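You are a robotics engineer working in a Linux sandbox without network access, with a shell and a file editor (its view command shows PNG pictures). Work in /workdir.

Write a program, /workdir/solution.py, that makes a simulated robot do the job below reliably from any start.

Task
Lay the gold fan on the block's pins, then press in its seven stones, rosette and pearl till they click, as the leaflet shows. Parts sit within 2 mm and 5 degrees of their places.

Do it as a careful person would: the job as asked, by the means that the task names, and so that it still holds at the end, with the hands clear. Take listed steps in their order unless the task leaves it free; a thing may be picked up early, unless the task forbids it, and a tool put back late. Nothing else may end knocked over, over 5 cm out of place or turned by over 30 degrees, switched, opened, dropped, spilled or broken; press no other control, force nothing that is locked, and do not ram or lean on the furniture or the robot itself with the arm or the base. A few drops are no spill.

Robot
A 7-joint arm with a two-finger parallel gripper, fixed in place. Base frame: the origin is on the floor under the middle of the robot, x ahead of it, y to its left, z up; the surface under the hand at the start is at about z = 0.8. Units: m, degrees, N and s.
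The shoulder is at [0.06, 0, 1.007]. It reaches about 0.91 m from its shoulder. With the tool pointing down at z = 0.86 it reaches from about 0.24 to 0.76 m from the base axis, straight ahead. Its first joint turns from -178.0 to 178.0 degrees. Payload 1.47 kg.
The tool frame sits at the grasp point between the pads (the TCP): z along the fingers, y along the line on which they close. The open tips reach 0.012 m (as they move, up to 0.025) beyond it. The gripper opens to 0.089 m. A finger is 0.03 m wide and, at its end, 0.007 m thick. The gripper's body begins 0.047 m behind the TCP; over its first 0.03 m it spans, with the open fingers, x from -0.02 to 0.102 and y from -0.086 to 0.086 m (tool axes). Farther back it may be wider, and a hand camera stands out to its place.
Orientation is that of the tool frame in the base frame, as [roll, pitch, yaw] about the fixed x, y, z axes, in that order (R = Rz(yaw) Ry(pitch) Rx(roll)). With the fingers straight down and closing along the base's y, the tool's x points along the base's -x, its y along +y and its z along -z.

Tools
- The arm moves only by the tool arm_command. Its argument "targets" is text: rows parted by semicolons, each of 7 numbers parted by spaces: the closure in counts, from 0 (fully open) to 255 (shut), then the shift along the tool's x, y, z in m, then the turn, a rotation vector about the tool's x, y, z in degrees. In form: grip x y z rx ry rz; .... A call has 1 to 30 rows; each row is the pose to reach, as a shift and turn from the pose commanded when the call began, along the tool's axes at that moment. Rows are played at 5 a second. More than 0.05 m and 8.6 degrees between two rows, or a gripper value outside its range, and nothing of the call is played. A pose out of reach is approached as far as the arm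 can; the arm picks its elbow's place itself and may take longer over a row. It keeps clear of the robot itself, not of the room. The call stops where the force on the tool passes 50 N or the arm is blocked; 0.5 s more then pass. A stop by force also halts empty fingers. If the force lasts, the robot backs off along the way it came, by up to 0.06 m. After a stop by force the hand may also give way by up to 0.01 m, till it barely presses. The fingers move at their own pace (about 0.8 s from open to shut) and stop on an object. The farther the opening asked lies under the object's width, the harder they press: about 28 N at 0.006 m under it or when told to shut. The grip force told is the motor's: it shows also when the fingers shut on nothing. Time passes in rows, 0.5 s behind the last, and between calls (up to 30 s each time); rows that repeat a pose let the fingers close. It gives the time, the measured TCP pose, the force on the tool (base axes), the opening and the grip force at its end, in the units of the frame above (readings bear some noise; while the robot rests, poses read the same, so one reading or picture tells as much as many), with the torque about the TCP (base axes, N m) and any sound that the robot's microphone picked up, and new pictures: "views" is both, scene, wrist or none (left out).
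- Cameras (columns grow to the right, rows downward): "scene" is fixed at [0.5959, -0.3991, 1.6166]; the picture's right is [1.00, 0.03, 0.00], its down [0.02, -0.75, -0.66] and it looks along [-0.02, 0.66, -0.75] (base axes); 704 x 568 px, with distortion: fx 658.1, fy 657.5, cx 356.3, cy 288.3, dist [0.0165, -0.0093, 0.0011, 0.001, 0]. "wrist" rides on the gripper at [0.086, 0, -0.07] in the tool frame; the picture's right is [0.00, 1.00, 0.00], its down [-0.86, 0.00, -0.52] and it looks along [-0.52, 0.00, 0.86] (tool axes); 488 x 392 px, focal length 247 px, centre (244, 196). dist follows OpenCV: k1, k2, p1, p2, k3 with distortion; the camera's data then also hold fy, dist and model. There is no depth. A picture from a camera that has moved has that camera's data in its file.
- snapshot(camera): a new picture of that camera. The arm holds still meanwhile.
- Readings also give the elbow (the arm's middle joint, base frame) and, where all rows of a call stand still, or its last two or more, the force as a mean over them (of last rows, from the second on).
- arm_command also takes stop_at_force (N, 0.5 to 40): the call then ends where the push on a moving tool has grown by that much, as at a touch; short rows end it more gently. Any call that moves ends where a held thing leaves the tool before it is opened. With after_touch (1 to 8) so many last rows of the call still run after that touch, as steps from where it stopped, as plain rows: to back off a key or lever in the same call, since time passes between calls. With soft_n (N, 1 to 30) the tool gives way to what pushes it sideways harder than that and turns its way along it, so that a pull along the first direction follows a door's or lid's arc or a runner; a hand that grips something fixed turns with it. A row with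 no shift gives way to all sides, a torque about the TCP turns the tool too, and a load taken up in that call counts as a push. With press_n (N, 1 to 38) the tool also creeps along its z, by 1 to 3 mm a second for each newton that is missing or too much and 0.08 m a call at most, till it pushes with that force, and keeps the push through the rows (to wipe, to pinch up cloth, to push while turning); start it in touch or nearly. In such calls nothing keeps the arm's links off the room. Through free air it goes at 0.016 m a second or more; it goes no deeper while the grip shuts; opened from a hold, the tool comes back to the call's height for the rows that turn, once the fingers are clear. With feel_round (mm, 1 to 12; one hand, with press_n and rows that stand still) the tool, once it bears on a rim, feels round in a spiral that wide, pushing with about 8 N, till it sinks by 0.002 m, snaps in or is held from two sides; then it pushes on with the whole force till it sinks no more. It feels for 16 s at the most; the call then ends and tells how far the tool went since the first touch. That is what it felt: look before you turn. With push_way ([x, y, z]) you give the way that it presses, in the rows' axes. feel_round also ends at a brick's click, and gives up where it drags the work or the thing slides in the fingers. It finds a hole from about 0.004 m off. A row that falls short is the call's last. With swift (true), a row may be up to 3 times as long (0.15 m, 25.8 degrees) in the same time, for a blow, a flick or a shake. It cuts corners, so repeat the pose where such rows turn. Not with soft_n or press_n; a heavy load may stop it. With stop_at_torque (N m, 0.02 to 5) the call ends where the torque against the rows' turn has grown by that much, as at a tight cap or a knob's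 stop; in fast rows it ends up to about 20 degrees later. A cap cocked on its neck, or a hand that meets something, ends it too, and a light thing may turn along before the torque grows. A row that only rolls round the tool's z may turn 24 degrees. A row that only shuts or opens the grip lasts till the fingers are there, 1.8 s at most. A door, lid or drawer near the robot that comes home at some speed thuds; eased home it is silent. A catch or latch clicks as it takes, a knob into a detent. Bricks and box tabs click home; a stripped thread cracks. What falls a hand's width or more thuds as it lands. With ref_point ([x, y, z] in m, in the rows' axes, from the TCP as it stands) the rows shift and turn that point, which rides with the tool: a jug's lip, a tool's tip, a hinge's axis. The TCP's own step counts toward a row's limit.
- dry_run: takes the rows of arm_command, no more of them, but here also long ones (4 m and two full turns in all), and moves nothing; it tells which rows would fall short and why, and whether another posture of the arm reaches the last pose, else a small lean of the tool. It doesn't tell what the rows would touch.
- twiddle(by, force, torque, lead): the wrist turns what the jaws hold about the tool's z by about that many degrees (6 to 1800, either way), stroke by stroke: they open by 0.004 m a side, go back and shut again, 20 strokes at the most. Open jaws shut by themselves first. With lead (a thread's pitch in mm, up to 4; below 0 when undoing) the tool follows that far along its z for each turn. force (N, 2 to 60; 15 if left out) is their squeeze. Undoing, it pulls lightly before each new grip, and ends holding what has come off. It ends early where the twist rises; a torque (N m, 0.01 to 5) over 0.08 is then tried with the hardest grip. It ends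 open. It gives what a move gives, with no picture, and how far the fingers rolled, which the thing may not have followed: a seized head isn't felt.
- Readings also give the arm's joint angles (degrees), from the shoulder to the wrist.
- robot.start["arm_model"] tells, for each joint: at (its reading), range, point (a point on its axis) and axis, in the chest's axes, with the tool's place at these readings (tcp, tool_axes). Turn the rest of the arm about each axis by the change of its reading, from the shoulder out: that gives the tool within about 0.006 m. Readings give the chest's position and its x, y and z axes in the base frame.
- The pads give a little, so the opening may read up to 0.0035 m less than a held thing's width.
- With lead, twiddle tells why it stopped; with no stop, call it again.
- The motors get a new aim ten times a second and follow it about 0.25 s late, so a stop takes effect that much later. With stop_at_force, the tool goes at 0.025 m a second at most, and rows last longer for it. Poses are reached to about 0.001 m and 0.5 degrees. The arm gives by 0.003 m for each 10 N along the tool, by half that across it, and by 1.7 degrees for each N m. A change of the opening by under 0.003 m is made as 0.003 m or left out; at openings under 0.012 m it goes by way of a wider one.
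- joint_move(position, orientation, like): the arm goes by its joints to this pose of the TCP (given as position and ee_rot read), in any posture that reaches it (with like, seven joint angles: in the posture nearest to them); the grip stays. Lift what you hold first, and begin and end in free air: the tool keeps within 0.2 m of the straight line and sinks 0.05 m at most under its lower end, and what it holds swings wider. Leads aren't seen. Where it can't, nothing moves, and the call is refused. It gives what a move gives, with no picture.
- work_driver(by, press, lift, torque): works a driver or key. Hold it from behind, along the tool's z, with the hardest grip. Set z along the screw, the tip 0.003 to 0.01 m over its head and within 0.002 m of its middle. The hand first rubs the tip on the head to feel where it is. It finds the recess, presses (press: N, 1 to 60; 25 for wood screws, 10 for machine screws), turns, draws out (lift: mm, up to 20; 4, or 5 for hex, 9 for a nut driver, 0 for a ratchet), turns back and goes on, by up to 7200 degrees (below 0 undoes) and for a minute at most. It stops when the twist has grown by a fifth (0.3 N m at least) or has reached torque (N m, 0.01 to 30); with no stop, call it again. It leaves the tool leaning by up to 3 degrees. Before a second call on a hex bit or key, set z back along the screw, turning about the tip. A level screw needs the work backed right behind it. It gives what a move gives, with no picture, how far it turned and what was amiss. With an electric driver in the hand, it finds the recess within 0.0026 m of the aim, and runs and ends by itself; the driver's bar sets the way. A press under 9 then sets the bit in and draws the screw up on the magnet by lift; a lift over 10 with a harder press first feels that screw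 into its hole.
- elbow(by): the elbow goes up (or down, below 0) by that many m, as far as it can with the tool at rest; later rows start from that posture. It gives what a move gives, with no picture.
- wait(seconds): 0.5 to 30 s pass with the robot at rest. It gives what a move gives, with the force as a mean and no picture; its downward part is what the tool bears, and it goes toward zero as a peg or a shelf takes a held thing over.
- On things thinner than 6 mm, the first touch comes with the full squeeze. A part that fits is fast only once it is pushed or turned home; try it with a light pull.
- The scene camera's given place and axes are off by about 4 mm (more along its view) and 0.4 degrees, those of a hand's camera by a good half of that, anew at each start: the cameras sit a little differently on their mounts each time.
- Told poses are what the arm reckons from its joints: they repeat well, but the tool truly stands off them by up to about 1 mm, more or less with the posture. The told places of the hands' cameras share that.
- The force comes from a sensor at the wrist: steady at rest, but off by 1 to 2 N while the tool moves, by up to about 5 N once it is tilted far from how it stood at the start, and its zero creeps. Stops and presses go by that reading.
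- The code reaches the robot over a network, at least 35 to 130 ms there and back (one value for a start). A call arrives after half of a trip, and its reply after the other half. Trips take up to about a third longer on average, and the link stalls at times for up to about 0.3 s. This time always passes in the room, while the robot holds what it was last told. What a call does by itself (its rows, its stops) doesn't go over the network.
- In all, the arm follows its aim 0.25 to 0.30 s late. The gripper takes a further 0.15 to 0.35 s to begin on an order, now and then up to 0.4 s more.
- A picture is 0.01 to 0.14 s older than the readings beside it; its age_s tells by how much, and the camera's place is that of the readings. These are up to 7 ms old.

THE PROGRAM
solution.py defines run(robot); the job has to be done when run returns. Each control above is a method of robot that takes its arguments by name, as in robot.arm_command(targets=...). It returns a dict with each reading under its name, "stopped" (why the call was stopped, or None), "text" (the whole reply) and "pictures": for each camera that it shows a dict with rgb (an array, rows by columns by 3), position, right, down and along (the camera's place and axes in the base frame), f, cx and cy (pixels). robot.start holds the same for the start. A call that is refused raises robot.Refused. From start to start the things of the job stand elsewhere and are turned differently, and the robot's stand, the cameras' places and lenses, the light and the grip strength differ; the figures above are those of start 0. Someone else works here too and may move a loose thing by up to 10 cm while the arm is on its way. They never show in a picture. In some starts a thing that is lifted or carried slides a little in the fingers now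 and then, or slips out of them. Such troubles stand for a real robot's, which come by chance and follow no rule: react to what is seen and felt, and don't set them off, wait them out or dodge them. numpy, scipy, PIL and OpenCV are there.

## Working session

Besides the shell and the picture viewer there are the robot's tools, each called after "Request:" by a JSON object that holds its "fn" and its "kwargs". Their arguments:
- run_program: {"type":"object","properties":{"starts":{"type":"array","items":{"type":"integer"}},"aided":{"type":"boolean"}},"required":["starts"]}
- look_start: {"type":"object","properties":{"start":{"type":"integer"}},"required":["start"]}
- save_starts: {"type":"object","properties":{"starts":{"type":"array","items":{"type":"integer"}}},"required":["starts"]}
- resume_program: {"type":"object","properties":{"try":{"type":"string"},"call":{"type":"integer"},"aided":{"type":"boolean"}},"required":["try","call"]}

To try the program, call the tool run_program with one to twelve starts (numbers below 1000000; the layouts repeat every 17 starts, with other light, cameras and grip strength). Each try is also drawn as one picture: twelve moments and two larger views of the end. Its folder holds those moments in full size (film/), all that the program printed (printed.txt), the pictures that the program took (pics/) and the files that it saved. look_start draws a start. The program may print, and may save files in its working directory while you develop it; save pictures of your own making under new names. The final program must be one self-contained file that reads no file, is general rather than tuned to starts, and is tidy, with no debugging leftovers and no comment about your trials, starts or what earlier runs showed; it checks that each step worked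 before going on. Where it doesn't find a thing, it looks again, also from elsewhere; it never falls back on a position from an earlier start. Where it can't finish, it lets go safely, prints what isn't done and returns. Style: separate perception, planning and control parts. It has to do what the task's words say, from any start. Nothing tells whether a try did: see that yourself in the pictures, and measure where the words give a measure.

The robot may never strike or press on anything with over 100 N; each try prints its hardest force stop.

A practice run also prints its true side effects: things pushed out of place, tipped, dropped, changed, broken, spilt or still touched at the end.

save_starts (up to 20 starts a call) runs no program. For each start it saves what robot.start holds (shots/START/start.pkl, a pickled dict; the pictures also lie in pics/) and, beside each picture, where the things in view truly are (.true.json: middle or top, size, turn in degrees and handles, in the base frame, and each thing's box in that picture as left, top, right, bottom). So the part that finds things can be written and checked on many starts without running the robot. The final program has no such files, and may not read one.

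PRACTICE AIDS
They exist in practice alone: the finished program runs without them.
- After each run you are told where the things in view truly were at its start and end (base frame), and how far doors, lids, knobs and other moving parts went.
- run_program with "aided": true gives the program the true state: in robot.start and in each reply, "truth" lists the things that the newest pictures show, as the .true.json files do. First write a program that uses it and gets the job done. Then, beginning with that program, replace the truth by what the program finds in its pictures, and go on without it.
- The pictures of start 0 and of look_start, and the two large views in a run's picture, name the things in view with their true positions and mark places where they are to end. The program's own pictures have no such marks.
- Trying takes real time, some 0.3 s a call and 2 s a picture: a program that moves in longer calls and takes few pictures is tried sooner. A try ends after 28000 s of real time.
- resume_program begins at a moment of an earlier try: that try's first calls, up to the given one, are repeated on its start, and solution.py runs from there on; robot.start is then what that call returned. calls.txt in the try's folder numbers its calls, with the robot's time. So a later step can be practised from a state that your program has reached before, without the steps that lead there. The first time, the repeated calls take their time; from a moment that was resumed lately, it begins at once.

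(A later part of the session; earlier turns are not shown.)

View /workdir/z.png

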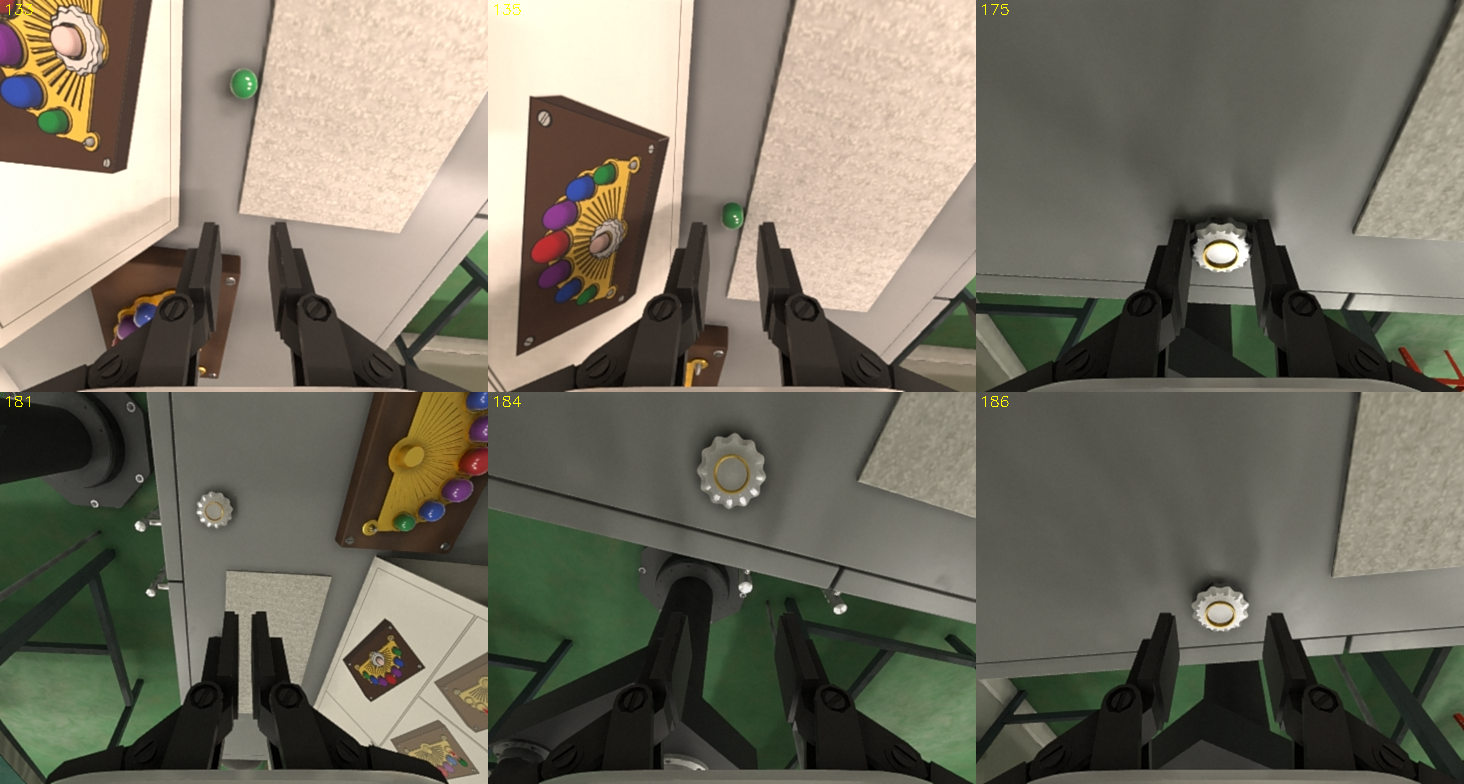

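```bash
cd /workdir; ls; ls dev runs 2>/dev/null | head -80; wc src/*; cat src/1_shapes.py
```

```text
dev
m0.png
m1.png
m2.png
pics
runs
shots
solution.py
src
start0
z.png
z2.png
dev:
base.py
blk0.pkl
build.py
cal.py
cal0.pkl
fan.pkl
fanfit.py
geo.py
harness.py
job1.py
job2.py
job3.py
job4.py
job5.py
load.py
mont.py
replay.py
t.py
t2.py

runs:
002_start0
003_start0
004_start0
005_start0
006_start0
007_start0
008_start0
009_start0
010_start0
011_start0
012_start0
013_start0
014_start0
015_start0
016_start17
017_start17
018_start18
018_start19
018_start20
018_start21
018_start22
018_start23
  198  1113  7757 src/1_shapes.py
  545  3156 26367 src/2_perception.py
  283  1668 13514 src/3_planning.py
   83   375  3659 src/4_arm.py
  334  1605 15841 src/5_job.py
 1443  7917 67138 total
"""Assemble the fan centrepiece: fan on the pins, seven stones, rosette, pearl.

The file has four parts: shapes (what the things look like), perception (where
they are), planning (how to hold and carry them) and control (doing it).
Lengths are in metres and angles in degrees unless a name says otherwise.
"""
import functools
import itertools
from dataclasses import dataclass

import cv2
import numpy as np
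from scipy.ndimage import map_coordinates
from scipy.optimize import least_squares
from scipy.spatial.transform import Rotation

# =============================================================================
# Shapes
# =============================================================================

MM = 1e-3
UP = np.array([0.0, 0.0, 1.0])


def turn(*rotation_vector):
    return Rotation.from_rotvec(rotation_vector, degrees=True).as_matrix()


def wrap(angle, period=360.0):
    return (angle + period / 2) % period - period / 2


def heading(vector):
    return float(np.degrees(np.arctan2(vector[1], vector[0])))


def unit(vectors):
    return vectors / np.maximum(np.linalg.norm(vectors, axis=-1, keepdims=True), 1e-12)


class Pose:
    """A rigid placement; a @ b chains two, pose(points) maps points outwards."""

    def __init__(self, position=(0.0, 0.0, 0.0), axes=np.eye(3)):
        self.position = np.array(position, float)
        self.axes = np.array(axes, float)

    @classmethod
    def flat(cls, position, yaw=0.0):
        return cls(position, turn(0, 0, yaw))

    def __call__(self, points):
        return np.asarray(points) @ self.axes.T + self.position

    def __matmul__(self, other):
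        return Pose(self(other.position), self.axes @ other.axes)

    def local(self, points):
        return (np.asarray(points) - self.position) @ self.axes

    def inverse(self):
        return Pose(self.local(np.zeros(3)), self.axes.T)

    def shifted(self, shift):
        return Pose(self.position + shift, self.axes)

    def varied(self, change):
        """Shifted along and turned about its own axes by the six numbers."""
        return self @ Pose(change[:3], turn(*change[3:]))

    @property
    def yaw(self):
        return heading(self.axes[:, 0])

    @property
    def tilt(self):
        return float(np.degrees(np.arccos(min(1.0, abs(self.axes[2, 2])))))


def lathe(profile, centre=(0.0, 0.0), sides=36):
    """Corner points of a solid of revolution, from (radius, height) pairs in mm."""
    angle = np.arange(sides) * 2 * np.pi / sides
    return MM * np.array([[centre[0] + r * np.cos(a), centre[1] + r * np.sin(a), z]
                          for r, z in profile for a in angle])


def box(xs, ys, zs):
    """Corner points of a box, from its bounds in mm."""
    return MM * np.array(list(itertools.product(xs, ys, zs)), float)


def inset(points, corners):
    """How far points lie inside a box, seen from above; negative outside it."""
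    low, high = corners.min(axis=0)[:2], corners.max(axis=0)[:2]
    beyond = np.maximum(low - points[..., :2], points[..., :2] - high)
    return -np.linalg.norm(np.maximum(beyond, 0), axis=-1) - np.minimum(beyond.max(axis=-1), 0)


@dataclass(frozen=True, eq=False)
class Kind:
    """A sort of part. Its origin is the middle of its foot."""
    name: str
    hue: float          # of its coloured portion, in the log-chroma plane
    saturation: tuple   # the range that counts as that colour
    solids: tuple       # convex pieces of the coloured portion
    radius: float       # where the fingers hold it
    height: float
    grip_height: float  # of the fingertips over its foot
    period: float = 0   # its shape repeats after this turn; 0 if it is round


def cabochon(name, hue, radius, shoulder, height, saturation=(0.28, 9)):
    arc = np.linspace(0, np.pi / 2, 8)
    dome = zip(radius * np.cos(arc), shoulder + (height - shoulder) * np.sin(arc))
    solid = lathe([(radius - 1.2, 0), (radius - 0.2, 1.5), *dome])
    return Kind(name, hue, saturation, (solid,), radius * MM, height * MM, 4.8 * MM)


def socket_centre(index):
    """In mm in the fan's frame; index 0 is the middle socket, the ends are -3 and 3."""
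    angle = np.radians(24 * index)
    return 52 * np.sin(angle), 52 * np.cos(angle)


def fan_solids():
    rim = np.linspace(-0.0697, np.pi + 0.0697, 48)
    plate = MM * np.array([[59.9 * np.cos(a), 59.9 * np.sin(a), z] for z in (0, 3.7) for a in rim])
    solids = [plate, lathe([(13, 0), (13, 3.7)]), lathe([(8, 3.7), (8, 13), (7, 14)])]
    solids += [lathe([(6.7, 0), (6.7, 3.55)], (x, -8.05)) for x in (-58, 58)]
    for index in range(-3, 4):
        radius = 9.5 - abs(index)
        solids.append(lathe([(radius + 3.42, 0), (radius + 3.42, 3.7), (radius + 1.8, 6.3)],
                            socket_centre(index)))
    return tuple(solids)


GOLD_HUE = -77
RED = cabochon("red stone", 6, 9.5, 10, 16)
PURPLE = cabochon("purple stone", 53, 8.5, 10, 15.3)
BLUE = cabochon("blue stone", 113, 7.5, 10, 14.7)
GREEN = cabochon("green stone", -149, 6.5, 10, 14)
PEARL = cabochon("pearl", 10, 7, 8.5, 13.2, saturation=(0.065, 0.3))
ROSETTE = Kind("rosette", GOLD_HUE, (0.2, 9), (lathe([(8.3, 9), (8.3, 12)]),),
               16 * MM, 12 * MM, 2 * MM, period=30)
FAN = Kind("fan", GOLD_HUE, (0.35, 9), fan_solids(), 8 * MM, 14 * MM, 5.3 * MM, period=360)
SMALL_KINDS = (RED, PURPLE, BLUE, GREEN, PEARL, ROSETTE)

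# The block's origin is on its top, where the middle of the fan's post comes.
BLOCK_HEIGHT = 20 * MM
BLOCK = box((-80, 80), (-29.8, 78.3), (-20, -0.7))
PINS = MM * np.array([[-58.0, -8, 0], [58, -8, 0]])
PIN_RADIUS, PIN_HEIGHT = 3 * MM, 10 * MM
PLATE_TOP = 4 * MM
SNAP_TRAVEL = 1.2 * MM   # a part rests this far over its place until it is pressed home
MAT_HEIGHT = 3 * MM
MAT = box((-130, 130), (-60, 60), (-3, 0))
# The leaflet's origin is the middle of its foot; it leans back along its y.
LEAFLET = MM * np.array([[x, y, z] for x in (-210, 210) for y, z in ((-4, 0), (155, 265), (190, 0))])
TABLE_Z = 0.8
# Parts are sought, and the hand comes low, only this near to the block.
WORK_AREA = box((-320, 620), (-380, 190), (0, 0))
# Parts may be put down in this area round the block, which is well away from the bench's edges.
SPARE_AREA = box((-220, 380), (-165, 100), (0, 0))

# The leaflet's steps after the first: each part, and its foot's place in the fan's frame.
SETTINGS = [((RED, PURPLE, BLUE, GREEN)[abs(index)], MM * np.array([*socket_centre(index), 3.0]))
            for index in (0, 1, -1, 2, -2, 3, -3)]
SETTINGS += [(ROSETTE, UP * 7.8 * MM), (PEARL, UP * 16.9 * MM)]

# The hand, in the tool's frame.
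CAMERA_MOUNT = Pose((85.75 * MM, 0, -71.2 * MM), turn(0, -31.17, 0) @ turn(0, 0, 90))
FULL_OPENING = 89 * MM


def tip_reach(opening):
    """How far the fingertips lie beyond the TCP; the fingers swing on links."""
    link = 55 * MM
    return 25.3 * MM - link + np.sqrt(link ** 2 - (opening / 2 - 8 * MM) ** 2)


def finger_boxes(opening):
    """Pad and holder of each finger."""
    inner, tip = opening / 2 / MM, tip_reach(opening) / MM
    return [box((-15, 15), (side * inner, side * (inner + thick)), (tip - 45, tip - back))
            for side in (-1, 1) for thick, back in ((7, 0), (17, 13))]


def link_boxes(opening):
    """The links between the fingers and the gripper's body."""
    inner, tip = opening / 2 / MM, tip_reach(opening) / MM
    return [box((-20, 20), (side * inner, side * (inner + wide)), (tip - 75, tip - back))
            for side in (-1, 1) for wide, back in ((22, 30), (44, 48))]


BODY_BOXES = [box((-38, 38), (-56, 56), (-150, -47)),    # gripper
              box((20, 110), (-22, 22), (-110, -47)),    # camera
              box((-68, -38), (-26, 26), (-145, -62)),   # connector box
              box((-55, 55), (-55, 55), (-300, -150))]   # wrist
```

```bash
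cd /workdir; cat src/2_perception.py
```

```text
# =============================================================================
# Perception
# =============================================================================

class View:
    """One picture, white-balanced, with the camera that took it."""

    def __init__(self, picture, opening=None, mount_error=Pose()):
        left, _, right = np.linalg.svd(np.c_[picture["right"], picture["down"], picture["along"]])
        self.told = Pose(picture["position"], left @ right)
        self.camera = self.told @ mount_error
        self.tool = self.told @ CAMERA_MOUNT.inverse()
        self.opening = opening
        self.focal = np.array([picture["f"], picture.get("fy", picture["f"])])
        self.centre = np.array([picture["cx"], picture["cy"]])
        self.radial = np.asarray(picture.get("dist", (0, 0)))[:2]

        rgb = cv2.GaussianBlur(np.asarray(picture["rgb"], np.float32), (0, 0), 0.5)
        self.shape = rgb.shape[:2]
        smooth = cv2.GaussianBlur(rgb, (0, 0), 0.7)
        ratios = np.log(smooth[..., ::2] + 8) - np.log(smooth[..., 1:2] + 8)
        cast = self._colour_cast(ratios[(smooth[..., 1] > 50) & (smooth[..., 1] < 220)][::7])
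        ratios -= cast
        self.hue = np.degrees(np.arctan2(ratios[..., 1], ratios[..., 0]))
        self.saturation = np.linalg.norm(ratios, axis=2)
        self.chroma = (rgb[..., ::2] + 8) * np.exp(-cast) - (rgb[..., 1:2] + 8)
        self.light = rgb.mean(axis=2)

    @staticmethod
    def _colour_cast(ratios):
        """The commonest near-grey colour is taken to be grey."""
        cast = np.zeros(2, np.float32)
        for reach in (0.2, 0.12, 0.07):
            near = ratios[np.linalg.norm(ratios - cast, axis=1) < reach]
            if len(near):
                cast = np.median(near, axis=0)
        return cast

    def _distortion(self, plane):
        square = np.minimum((plane ** 2).sum(axis=-1, keepdims=True), 1.0)
        return 1 + self.radial[0] * square + self.radial[1] * square ** 2

    def project(self, points, camera=None):
        inside = (camera or self.camera).local(points)
        plane = inside[..., :2] / np.maximum(inside[..., 2:], 5 * MM)
        return plane * self._distortion(plane) * self.focal + self.centre

    def on_level(self, pixels, z):
        """Where the pixels' rays meet the height z."""
        plane = (np.asarray(pixels) - self.centre) / self.focal
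        plane = plane / self._distortion(plane)
        rays = np.concatenate([plane, np.ones_like(plane[..., :1])], -1) @ self.camera.axes.T
        length = (z - self.camera.position[2]) / np.minimum(rays[..., 2:], -1e-3)
        return self.camera.position + rays * length

    def silhouette(self, solids, scale=1, grow=0):
        """The mask that convex solids (in the base frame) cover."""
        mask = np.zeros(np.multiply(self.shape, scale), np.uint8)
        for solid in solids:
            corners = np.clip(self.project(solid) * scale - 0.5, -2e4, 2e4)
            cv2.fillConvexPoly(mask, cv2.convexHull(np.round(corners * 16).astype(np.int32)), 1, shift=4)
        return cv2.dilate(mask, np.ones((2 * grow + 1,) * 2, np.uint8)) if grow else mask

    def hidden(self, solids=(), grow=2):
        """The mask of what the fingers and the given solids cover."""
        hand = [] if self.opening is None else finger_boxes(self.opening) + link_boxes(self.opening)
        return self.silhouette([self.tool(piece) for piece in hand] + list(solids), grow=grow)

    def coloured(self, hue, saturation, spread=22):
        return ((np.abs(wrap(self.hue - hue)) < spread) & (self.saturation > saturation[0])
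                & (self.saturation < saturation[1])).astype(np.uint8)

    def tinted(self, hue, least):
        """The mask of thin marks that differ from their surroundings by this hue."""
        levels = np.clip(self.chroma + 128.5, 0, 255).astype(np.uint8)
        tint = self.chroma + 128 - np.dstack([cv2.medianBlur(levels[..., c].copy(), 35) for c in (0, 1)])
        off = wrap(np.degrees(np.arctan2(tint[..., 1], tint[..., 0])) - hue)
        return ((np.abs(off) < 28) & (np.linalg.norm(tint, axis=2) > least)).astype(np.uint8)

    def sample(self, image, pixels, order=1, outside=0.0):
        return map_coordinates(image, [pixels[..., 1] - 0.5, pixels[..., 0] - 0.5],
                               order=order, cval=outside)

    def from_above(self, image, frame, half_size, step, outside=0.0):
        """The image as it lies on the frame's x-y plane (columns along x, rows along y)."""
        xs, ys = (np.arange(-round(h / step), round(h / step) + 1) * step for h in half_size)
        grid = np.stack([*np.meshgrid(xs, ys), np.zeros((len(ys), len(xs)))], -1)
        return self.sample(image.astype(np.float32), self.project(frame(grid)), outside=outside)


# --- Fitting a known shape to its edges --------------------------------------

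@dataclass
class Edges:
    """Points of a shape's outline, with the edge found for each in a view."""
    points: np.ndarray
    pixels: np.ndarray
    normals: np.ndarray
    sought: int

    def misfit(self, view, pose, camera=None):
        return ((view.project(pose(self.points), camera) - self.pixels) * self.normals).sum(axis=1)


@dataclass
class Fit:
    pose: Pose
    support: float   # the share of the visible outline that lies on an edge
    count: int       # and how many points that is
    shares: list     # the support in each view
    edges: list


def outline(view, solids, pose, spacing=1.5):
    """Evenly spaced points (in the shape's frame) of its outline, their pixels and normals."""
    points, normals = [], []
    for solid in solids:
        pixels = view.project(pose(solid))
        ring = cv2.convexHull(pixels.astype(np.float32), returnPoints=False)[:, 0]
        ring = np.append(ring, ring[0])
        sides = np.diff(pixels[ring], axis=0)
        run = np.r_[0, np.cumsum(np.linalg.norm(sides, axis=1))]
        marks = np.arange(spacing / 2, run[-1], max(spacing, run[-1] / 600))
        side = np.searchsorted(run, marks) - 1
        share = ((marks - run[side]) / (run[side + 1] - run[side]))[:, None]
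        points.append(solid[ring[side]] * (1 - share) + solid[ring[side + 1]] * share)
        normals.append(unit(sides[side][:, ::-1] * (1, -1)))
    points, normals = np.vstack(points), np.vstack(normals)
    pixels = view.project(pose(points))
    keep = np.ones(len(points), bool)
    if len(solids) > 1:
        body = view.silhouette([pose(solid) for solid in solids], scale=4)
        for beyond in (0.45, 2.5):
            keep &= view.sample(body, (pixels + beyond * normals) * 4, order=0) == 0
    return points[keep], pixels[keep], normals[keep]


def find_edges(view, solids, pose, look, hidden, reach, lowest):
    """Search across the outline for where the shape's look ends.

    look is a hue, or "dark" or "bright". Outline points under the height lowest are
    left out: the foot of a shiny wall mirrors the ground and has no clear edge.
    """
    points, pixels, normals = outline(view, solids, pose)
    keep = points[:, 2] >= lowest
    for beyond in (-2, 0, 2):
        keep &= view.sample(hidden, pixels + beyond * normals, order=0, outside=1) == 0
    points, pixels, normals = points[keep], pixels[keep], normals[keep]
    steps = np.arange(-reach - 0.75, reach + 0.76, 0.25)
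    across = pixels[:, None] + steps[:, None] * normals[:, None]
    if isinstance(look, str):
        profile = view.sample(view.light, across, order=3) * (1 if look == "bright" else -1)
    else:
        colours = np.stack([view.sample(view.chroma[..., c], across, order=3) for c in (0, 1)], -1)
        own = np.array([np.cos(np.radians(look)), np.sin(np.radians(look))])
        strength = np.maximum((colours[:, :len(steps) // 2] @ own).max(axis=1, initial=0), 8)
        contrast = unit(strength[:, None] * own - colours[:, -4:].mean(axis=1))
        profile = (colours * contrast[:, None]).sum(axis=2)
    fall = profile[:, :-4] - profile[:, 4:]
    peak = np.clip(fall.argmax(axis=1), 1, fall.shape[1] - 2)
    before, top, after = (fall[np.arange(len(peak)), peak + k] for k in (-1, 0, 1))
    offset = steps[peak + 2] + 0.125 * (before - after) / np.minimum(before - 2 * top + after, -1e-6)
    found = (top > 2.5) & (top >= before) & (top >= after)
    return Edges(points[found], (pixels + offset[:, None] * normals)[found], normals[found], len(points))


def fit_shape(views, solids, guess, look, freedom, reaches=(6, 4, 2.5, 2), behind=(), lowest=-1.0):
    """Move a shape from its guess until its outline lies on the views' edges.

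    freedom says how far the guess may be off along (mm) and about (degrees) the
    shape's own axes; behind lists solids that may hide it.
    """
    scale = np.multiply(freedom, (MM, MM, MM, 1, 1, 1))
    masks = [view.hidden(behind) for view in views]
    change = np.zeros(6)
    for reach in reaches:
        edges = [find_edges(view, solids, guess.varied(change * scale), look, mask, reach, lowest)
                 for view, mask in zip(views, masks)]

        def misfit(trial):
            pose = guess.varied(trial * scale)
            return np.concatenate([found.misfit(view, pose) for view, found in zip(views, edges)])

        for tolerance in (reach / 2, reach / 4, reach / 6, reach / 6):
            errors = misfit(change)
            slopes = np.stack([misfit(change + step) - errors for step in 0.01 * np.eye(6)], 1) / 0.01
            weighted = slopes / (1 + (errors[:, None] / tolerance) ** 2)
            change -= np.linalg.solve(weighted.T @ slopes + np.eye(6), weighted.T @ errors + change)
    pose = guess.varied(change * scale)
    counts = [int((np.abs(found.misfit(view, pose)) < 0.7).sum()) for view, found in zip(views, edges)]
    sought = [max(found.sought, 1) for found in edges]
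    return Fit(pose, sum(counts) / sum(sought), sum(counts), list(np.divide(counts, sought)), edges)


def fit_fan(views, guess, freedom, behind=(), look=GOLD_HUE):
    return fit_shape(views, FAN.solids, guess, look, freedom, (8, 5, 3, 2, 2), behind, lowest=3.4 * MM)


def fit_part(views, kind, guess, freedom):
    if kind is FAN:
        return fit_fan(views, guess, freedom)
    return fit_shape(views, kind.solids, guess, kind.hue, freedom, (7, 4, 3, 2))


def fit_block(views, guess, freedom, behind=()):
    return fit_shape(views, [BLOCK], guess, "dark", freedom, (12, 7, 4, 2, 2), behind, lowest=-0.8 * MM)


def calibrate_mount(views, fits):
    """The hand camera's error on its mount, from views of the fan lying still.

    Also gives the fan's pose and the largest shift that any view needs to agree.
    """
    mount_scale = np.array([2 * MM] * 3 + [0.25] * 3)
    fan_scale = np.array([10 * MM, 10 * MM, 0.05 * MM, 0.05, 0.05, 5])
    arm_scale = np.array([0.3 * MM] * 3 + [0.05] * 3)
    middle = np.mean([fit.pose.position for fit in fits], axis=0)
    fan = Pose.flat((*middle[:2], TABLE_Z), fits[0].pose.yaw)
    if np.mean([fit.pose.tilt for fit in fits]) > 1:
        fan_scale[2:5] = 3 * MM, 3, 3

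    def unpack(values):
        return (Pose().varied(values[:6] * mount_scale), fan.varied(values[6:12] * fan_scale),
                values[12:].reshape(-1, 6) * arm_scale)

    def misfit(values):
        mount, pose, slacks = unpack(values)
        return np.concatenate([fit.edges[0].misfit(view, pose.varied(slack), view.told @ mount)
                               for view, fit, slack in zip(views, fits, slacks)] + [0.3 * values])

    values = least_squares(misfit, np.zeros(12 + 6 * len(views))).x
    mount, pose, slacks = unpack(least_squares(misfit, values, loss="soft_l1", f_scale=0.3).x)
    return mount, pose, float(np.linalg.norm(slacks[:, :3], axis=1).max())


# --- Finding things ------------------------------------------------------------

def patches(mask, smallest):
    """The outer contours of a mask's patches, in pixel coordinates."""
    contours, _ = cv2.findContours(mask, cv2.RETR_EXTERNAL, cv2.CHAIN_APPROX_NONE)
    return [c[:, 0].astype(np.float32) + 0.5 for c in contours if cv2.contourArea(c) >= smallest]


def overlap(first, second):
    """Intersection over union of two point sets' convex hulls."""
    first, second = (cv2.convexHull(np.float32(points)) for points in (first, second))
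    shared = cv2.intersectConvexConvex(first, second)[0]
    return shared / max(cv2.contourArea(first) + cv2.contourArea(second) - shared, 1e-6)


def hull_centre(pixels):
    moments = cv2.moments(cv2.convexHull(np.float32(pixels)))
    return np.array([moments["m10"], moments["m01"]]) / max(moments["m00"], 1e-6)


def centred_on(view, solid, pixel, pose):
    """The pose, slid level until the solid's silhouette is centred on the pixel."""
    z = pose(solid)[:, 2].mean()
    pose = pose.shifted(view.on_level(pixel, z) - pose(solid).mean(axis=0))
    for _ in range(2):
        pose = pose.shifted(view.on_level(pixel, z) - view.on_level(hull_centre(view.project(pose(solid))), z))
    return pose


def spot_blocks(view):
    """(score, pose) of each brown patch that is shaped like the block; either end may be the front."""
    mask = cv2.morphologyEx(view.coloured(-32, (0.11, 0.9), 26), cv2.MORPH_OPEN, np.ones((3, 3), np.uint8))
    found = []
    for patch in patches(mask, 400):
        ground = view.on_level(patch, TABLE_Z + BLOCK_HEIGHT / 2)
        _, (width, depth), angle = cv2.minAreaRect(np.float32(ground[:, :2] / MM))
        pose = Pose.flat((0, 0, TABLE_Z + BLOCK_HEIGHT), angle if width > depth else angle + 90)
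        pose = centred_on(view, BLOCK, hull_centre(patch), pose)
        score = overlap(patch, view.project(pose(BLOCK)))
        if score > 0.72:
            found.append((score, pose))
    return found


def best_block(views):
    found = [(score, pose) for view in views for score, pose in spot_blocks(view)
             if 0.3 < np.linalg.norm(pose.position[:2]) < 0.85]
    return max(found, key=lambda pair: pair[0])[1] if found else None


def pins_to_front(view, block):
    """The block's pose, turned end for end if its pins show at the other side."""
    def roughness(pose):
        spots = [view.from_above(np.log(view.light + 8), pose.shifted(pose.axes @ (pin + UP * PIN_HEIGHT / 2)),
                                 (6 * MM, 6 * MM), 0.5 * MM) for pin in PINS]
        return min(spot.std() for spot in spots)

    return max((block, turned_round(block)), key=roughness)


def spot_fan(view, z, behind=()):
    """(score, pose) of the best match of the fan's outline to the gold in a view."""
    step, half = 2 * MM, 50
    mask = view.coloured(FAN.hue, FAN.saturation) & (1 - view.hidden(behind))
    template = np.zeros((2 * half + 1,) * 2, np.float32)
    for solid in FAN.solids:
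        cv2.fillConvexPoly(template, cv2.convexHull(np.round(solid[:, :2] / step + half).astype(np.int32)), 1)
    best = (0.0, None)
    for patch in patches(mask, 150):
        ground = view.on_level(patch, z + PLATE_TOP)
        if not 3000 < cv2.contourArea(np.float32(ground[:, :2] / MM)) < 14000:
            continue
        frame = Pose(ground.mean(axis=0))
        gold = view.from_above(mask, frame, (0.15, 0.15), step)
        for yaw in range(0, 360, 3):
            turned = cv2.warpAffine(template, cv2.getRotationMatrix2D((half, half), -yaw, 1), template.shape)
            shared = cv2.matchTemplate(gold, turned, cv2.TM_CCORR)
            _, most, _, place = cv2.minMaxLoc(shared)
            score = most / (gold.sum() + turned.sum() - most)
            if score > best[0]:
                shift = (np.array(place) + half - len(gold) // 2) * step
                best = (score, Pose.flat((*(frame.position[:2] + shift), z), yaw))
    return best


def match_outline(views, frame, half_size, segments, yaws):
    """Where a bright flat shape lies on the frame's plane: (score, pose).

    segments are (start, end, weight) of its edges, which have the bright side on their left.
    """
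    step, total, seen = 2 * MM, 0, 0
    for view in views:
        light = view.from_above(np.where(view.hidden(), np.nan, np.log(view.light + 8)),
                                frame, half_size, step, outside=np.nan)
        slope = np.stack(np.gradient(cv2.GaussianBlur(light, (7, 7), 1.2))[::-1], -1)
        slope /= np.maximum(np.linalg.norm(slope, axis=2, keepdims=True), 0.06)
        total, seen = total + np.nan_to_num(slope), seen + np.isfinite(slope)
    slope = np.float32(total / np.maximum(seen, 1))
    half = int(max(np.linalg.norm(end) for segment in segments for end in segment[:2]) / step) + 2
    best = (0.0, None)
    for yaw in yaws:
        kernel, length = np.zeros((2 * half + 1, 2 * half + 1, 2), np.float32), 0
        for start, end, weight in segments:
            count = int(np.linalg.norm(np.subtract(end, start)) / step)
            line = np.linspace(start, end, count) @ turn(0, 0, yaw)[:2, :2].T
            columns, rows = np.round(line / step).astype(int).T + half
            np.add.at(kernel, (rows, columns), weight * unit(line[-1] - line[0])[::-1] * (-1, 1))
            length += count * (weight > 0)
        score = sum(cv2.filter2D(slope[..., c], -1, kernel[..., c], borderType=cv2.BORDER_CONSTANT)
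                    for c in (0, 1)) / length
        _, most, _, place = cv2.minMaxLoc(score)
        if most > best[0]:
            shift = (np.array(place) - np.array(score.shape[::-1]) // 2) * step
            best = (most, frame @ Pose.flat((*shift, 0), yaw))
    return best


def find_leaflet(views, block):
    """The leaflet stands beside the block; its white foot is a straight edge on the table."""
    half, past = LEAFLET[:, 0].max(), 0.04
    foot = [((-half, 0), (half, 0), 1), ((-half - past, 0), (-half, 0), -1), ((half, 0), (half + past, 0), -1)]
    frame = block @ Pose(BLOCK.mean(axis=0) * (1, 1, 0) - UP * BLOCK_HEIGHT)
    score, pose = match_outline(views, frame, (0.7, 0.13), foot, np.arange(-20, 20.1, 0.5))
    return pose if score > 0.3 else None


def find_mat(views, block):
    corners = [(-0.13, -0.06), (0.13, -0.06), (0.13, 0.06), (-0.13, 0.06)]
    sides = [(corners[k - 1], corners[k], 1) for k in range(4)]
    frame = block.shifted(UP * (MAT_HEIGHT - BLOCK_HEIGHT))
    score, pose = match_outline(views, frame, (0.6, 0.3), sides, np.arange(-30, 30.1, 1.5))
    if score < 0.4:
        return None
    return fit_shape(views, [MAT], pose, "bright", (5, 5, 0, 0, 0, 2), (4, 2.5, 2), lowest=-0.1 * MM).pose


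def spot_small(view, kind, surface_of, behind=()):
    """(score, pose) of each patch that looks like a part of this kind standing on something.

    surface_of(view, pixel, height) gives the level of what stands under a pixel.
    """
    mask = view.coloured(kind.hue, kind.saturation, 28 if kind is PEARL else 22)
    if kind is ROSETTE:
        mask = view.tinted(kind.hue, 9)
    hidden = view.hidden(behind, grow=0)
    if kind is PEARL:
        mask &= view.light > np.median(view.light[hidden == 0]) * 0.8
        mask = cv2.morphologyEx(mask, cv2.MORPH_OPEN, np.ones((3, 3), np.uint8))
    mask = cv2.morphologyEx(mask & (1 - hidden), cv2.MORPH_CLOSE, np.ones((3, 3), np.uint8))
    solid, found = kind.solids[0], []
    for patch in patches(mask, 14):
        pixel = hull_centre(patch)
        level = surface_of(view, pixel, solid[:, 2].mean())
        pose = centred_on(view, solid, pixel, Pose((0, 0, level)))
        expected = view.project(pose(solid))
        score = overlap(pixel + (patch - pixel) + 0.5 * unit(patch - pixel), expected)
        around = pixel + (expected[::5] - pixel) * (3 if kind is ROSETTE else 2)
        plain = (view.sample(view.saturation, around, order=0) < 0.25).mean()
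        if score > 0.5 and (plain > 0.4 or level > TABLE_Z + BLOCK_HEIGHT / 2):
            found.append((score, pose))
    return found


def petal_yaw(view, rosette):
    """The rosette's turn, such that its x axis passes between two petals."""
    angle = np.radians(np.arange(0, 360, 1.5))
    hidden, light = view.hidden(), np.log(view.light + 8)
    radius = (15.6 - 0.9 * np.cos(12 * angle)) * MM
    rim = np.c_[radius * np.cos(angle), radius * np.sin(angle), np.full(len(angle), 6 * MM)]

    def edge_strength(yaw):
        pixels = view.project(Pose.flat(rosette.position, yaw)(rim))
        across = 0.7 * unit(np.roll(pixels, 1, 0) - np.roll(pixels, -1, 0))[:, ::-1] * (1, -1)
        step = view.sample(light, pixels + across) - view.sample(light, pixels - across)
        return (np.tanh(np.abs(step) / 0.15) * (view.sample(hidden, pixels, order=0, outside=1) == 0)).sum()

    yaws = np.arange(0, 30, 2.5)
    wave = sum(edge_strength(yaw) * np.exp(12j * np.radians(yaw)) for yaw in yaws)
    return float(np.degrees(np.angle(wave)) / 12)


# --- What is known about the workplace -----------------------------------------

@dataclass(eq=False)
class Part:
    kind: Kind
    pose: Pose
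    trust: float = 1.0      # grows with each sighting, falls when it is missed
    distance: float = 1.0   # of the camera that gave its pose

    def solids(self):
        return [self.pose(solid) for solid in self.kind.solids]


def measure(views, part):
    """Fit a loose part to close views, the first of them from straight above."""
    if part.kind is FAN:
        return fit_fan(views, part.pose, (4, 4, 1, 1, 1, 3))
    fit = fit_part(views, part.kind, part.pose, (3, 3, 0 if len(views) == 1 else 1, 0, 0, 0))
    if part.kind is ROSETTE:
        fit.pose = Pose.flat(fit.pose.position, petal_yaw(views[-1], fit.pose))
    return fit


def measure_held(view, held):
    """Fit a held part; the pads fix it across the fingers only."""
    guess = view.tool @ held.pose
    if held.kind is FAN:
        return fit_fan([view], guess, (3, 3, 2, 3, 3, 3))
    along_tool = Pose.flat(guess.position, view.tool.yaw)
    fit = fit_part([view], held.kind, along_tool, (1.0, 0.3, 0.6, 0, 0, 0))
    fit.pose = Pose(fit.pose.position, guess.axes)
    return fit


def turned_round(block):
    return block @ Pose.flat(2 * BLOCK.mean(axis=0) * (1, 1, 0), 180)


def facing_robot(block):
    return block if block.axes[:, 1] @ block.position > 0 else turned_round(block)


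class Bench:
    """The things on the bench, as last seen."""

    def __init__(self, block):
        self.block = block
        self.frame = facing_robot(block)   # x along the bench, y away from the robot
        self.leaflet = self.mat = None
        self.loose, self.seated = [], []

    @property
    def fan(self):
        return next((part for part in self.seated + self.loose if part.kind is FAN), None)

    def level(self, point):
        """The height of the surface under a point."""
        for pose, solid in ((self.block, BLOCK), (self.mat, MAT)):
            if pose and inset(pose.local(point), solid) > 0:
                return pose.position[2]
        return TABLE_Z

    def surface_of(self, view, pixel, height):
        for z in (self.block.position[2], TABLE_Z + MAT_HEIGHT):
            if self.level(view.on_level(pixel, z + height)) >= z - MM:
                return z
        return TABLE_Z

    def stands_level(self, part):
        """Whether the part stands upright rather than propped on the mat's edge or on something else."""
        foot = part.pose.position
        propped = self.mat and 1 * MM - part.kind.radius < inset(self.mat.local(foot), MAT) < 2 * MM
        return not propped and part.pose.tilt < 8 and abs(foot[2] - self.level(foot)) < 2 * MM

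    def covers(self, kind=None):
        """Solids in front of which no part of this kind is looked for."""
        others = [part for part in self.seated + self.loose
                  if (part.kind is FAN and kind is ROSETTE) or (part.kind is kind and part in self.seated)]
        return [self.leaflet(LEAFLET)] * bool(self.leaflet) + [s for part in others for s in part.solids()]

    def note_fan(self, view):
        """Bring the loose fan up to date with a view; gives it if it shows."""
        score, pose = spot_fan(view, TABLE_Z, self.covers())
        if score < 0.7 or inset(self.frame.local(pose.position), WORK_AREA) < 0:
            return None
        if not self.fan:
            self.loose.append(Part(FAN, pose))
        self.fan.pose = Pose.flat((*pose.position[:2], TABLE_Z), pose.yaw)
        return self.fan

    def note(self, view):
        """Bring the small loose parts up to date with a view; gives those that show."""
        sighted = []
        for kind in SMALL_KINDS:
            for score, pose in spot_small(view, kind, self.surface_of, self.covers(kind)):
                distance = np.linalg.norm(pose.position - view.camera.position)
                if inset(self.frame.local(pose.position), WORK_AREA) < 0 or distance > 0.55:
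                    continue
                part = self.nearest(kind, pose.position, 12 * MM)
                if not part:
                    part = Part(kind, pose, trust=0.0)
                    self.loose.append(part)
                part.trust = min(part.trust + score ** 3, 2.0)
                if distance < part.distance + 0.02 or np.linalg.norm(pose.position - part.pose.position) > 6 * MM:
                    part.pose, part.distance = Pose(pose.position, part.pose.axes), distance
                sighted.append(part)
        hidden = view.hidden([self.block(BLOCK), *self.covers()], grow=8)
        for part in self.loose:
            middle = part.pose(UP * part.kind.height / 2)
            if (part.kind is not FAN and part not in sighted and np.linalg.norm(middle - view.camera.position) < 0.35
                    and not view.sample(hidden, view.project(middle[None]), order=0, outside=1)[0]):
                part.trust /= 3
        self.loose = [part for part in self.loose if part.trust > 0.1]
        return sighted

    def forget(self, part):
        self.loose = [other for other in self.loose if other is not part]

    def nearest(self, kind, point, within):
        near = [part for part in self.loose
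                if part.kind is kind and np.linalg.norm((part.pose.position - point)[:2]) < within]
        return min(near, key=lambda part: np.linalg.norm(part.pose.position - point), default=None)

    def likeliest(self, kind, point):
        """The surest part of a kind; of several sure ones, that nearest to the point."""
        return max((part for part in self.loose if part.kind is kind), default=None,
                   key=lambda part: (min(part.trust, 0.8), -np.linalg.norm(part.pose.position - point)))
```

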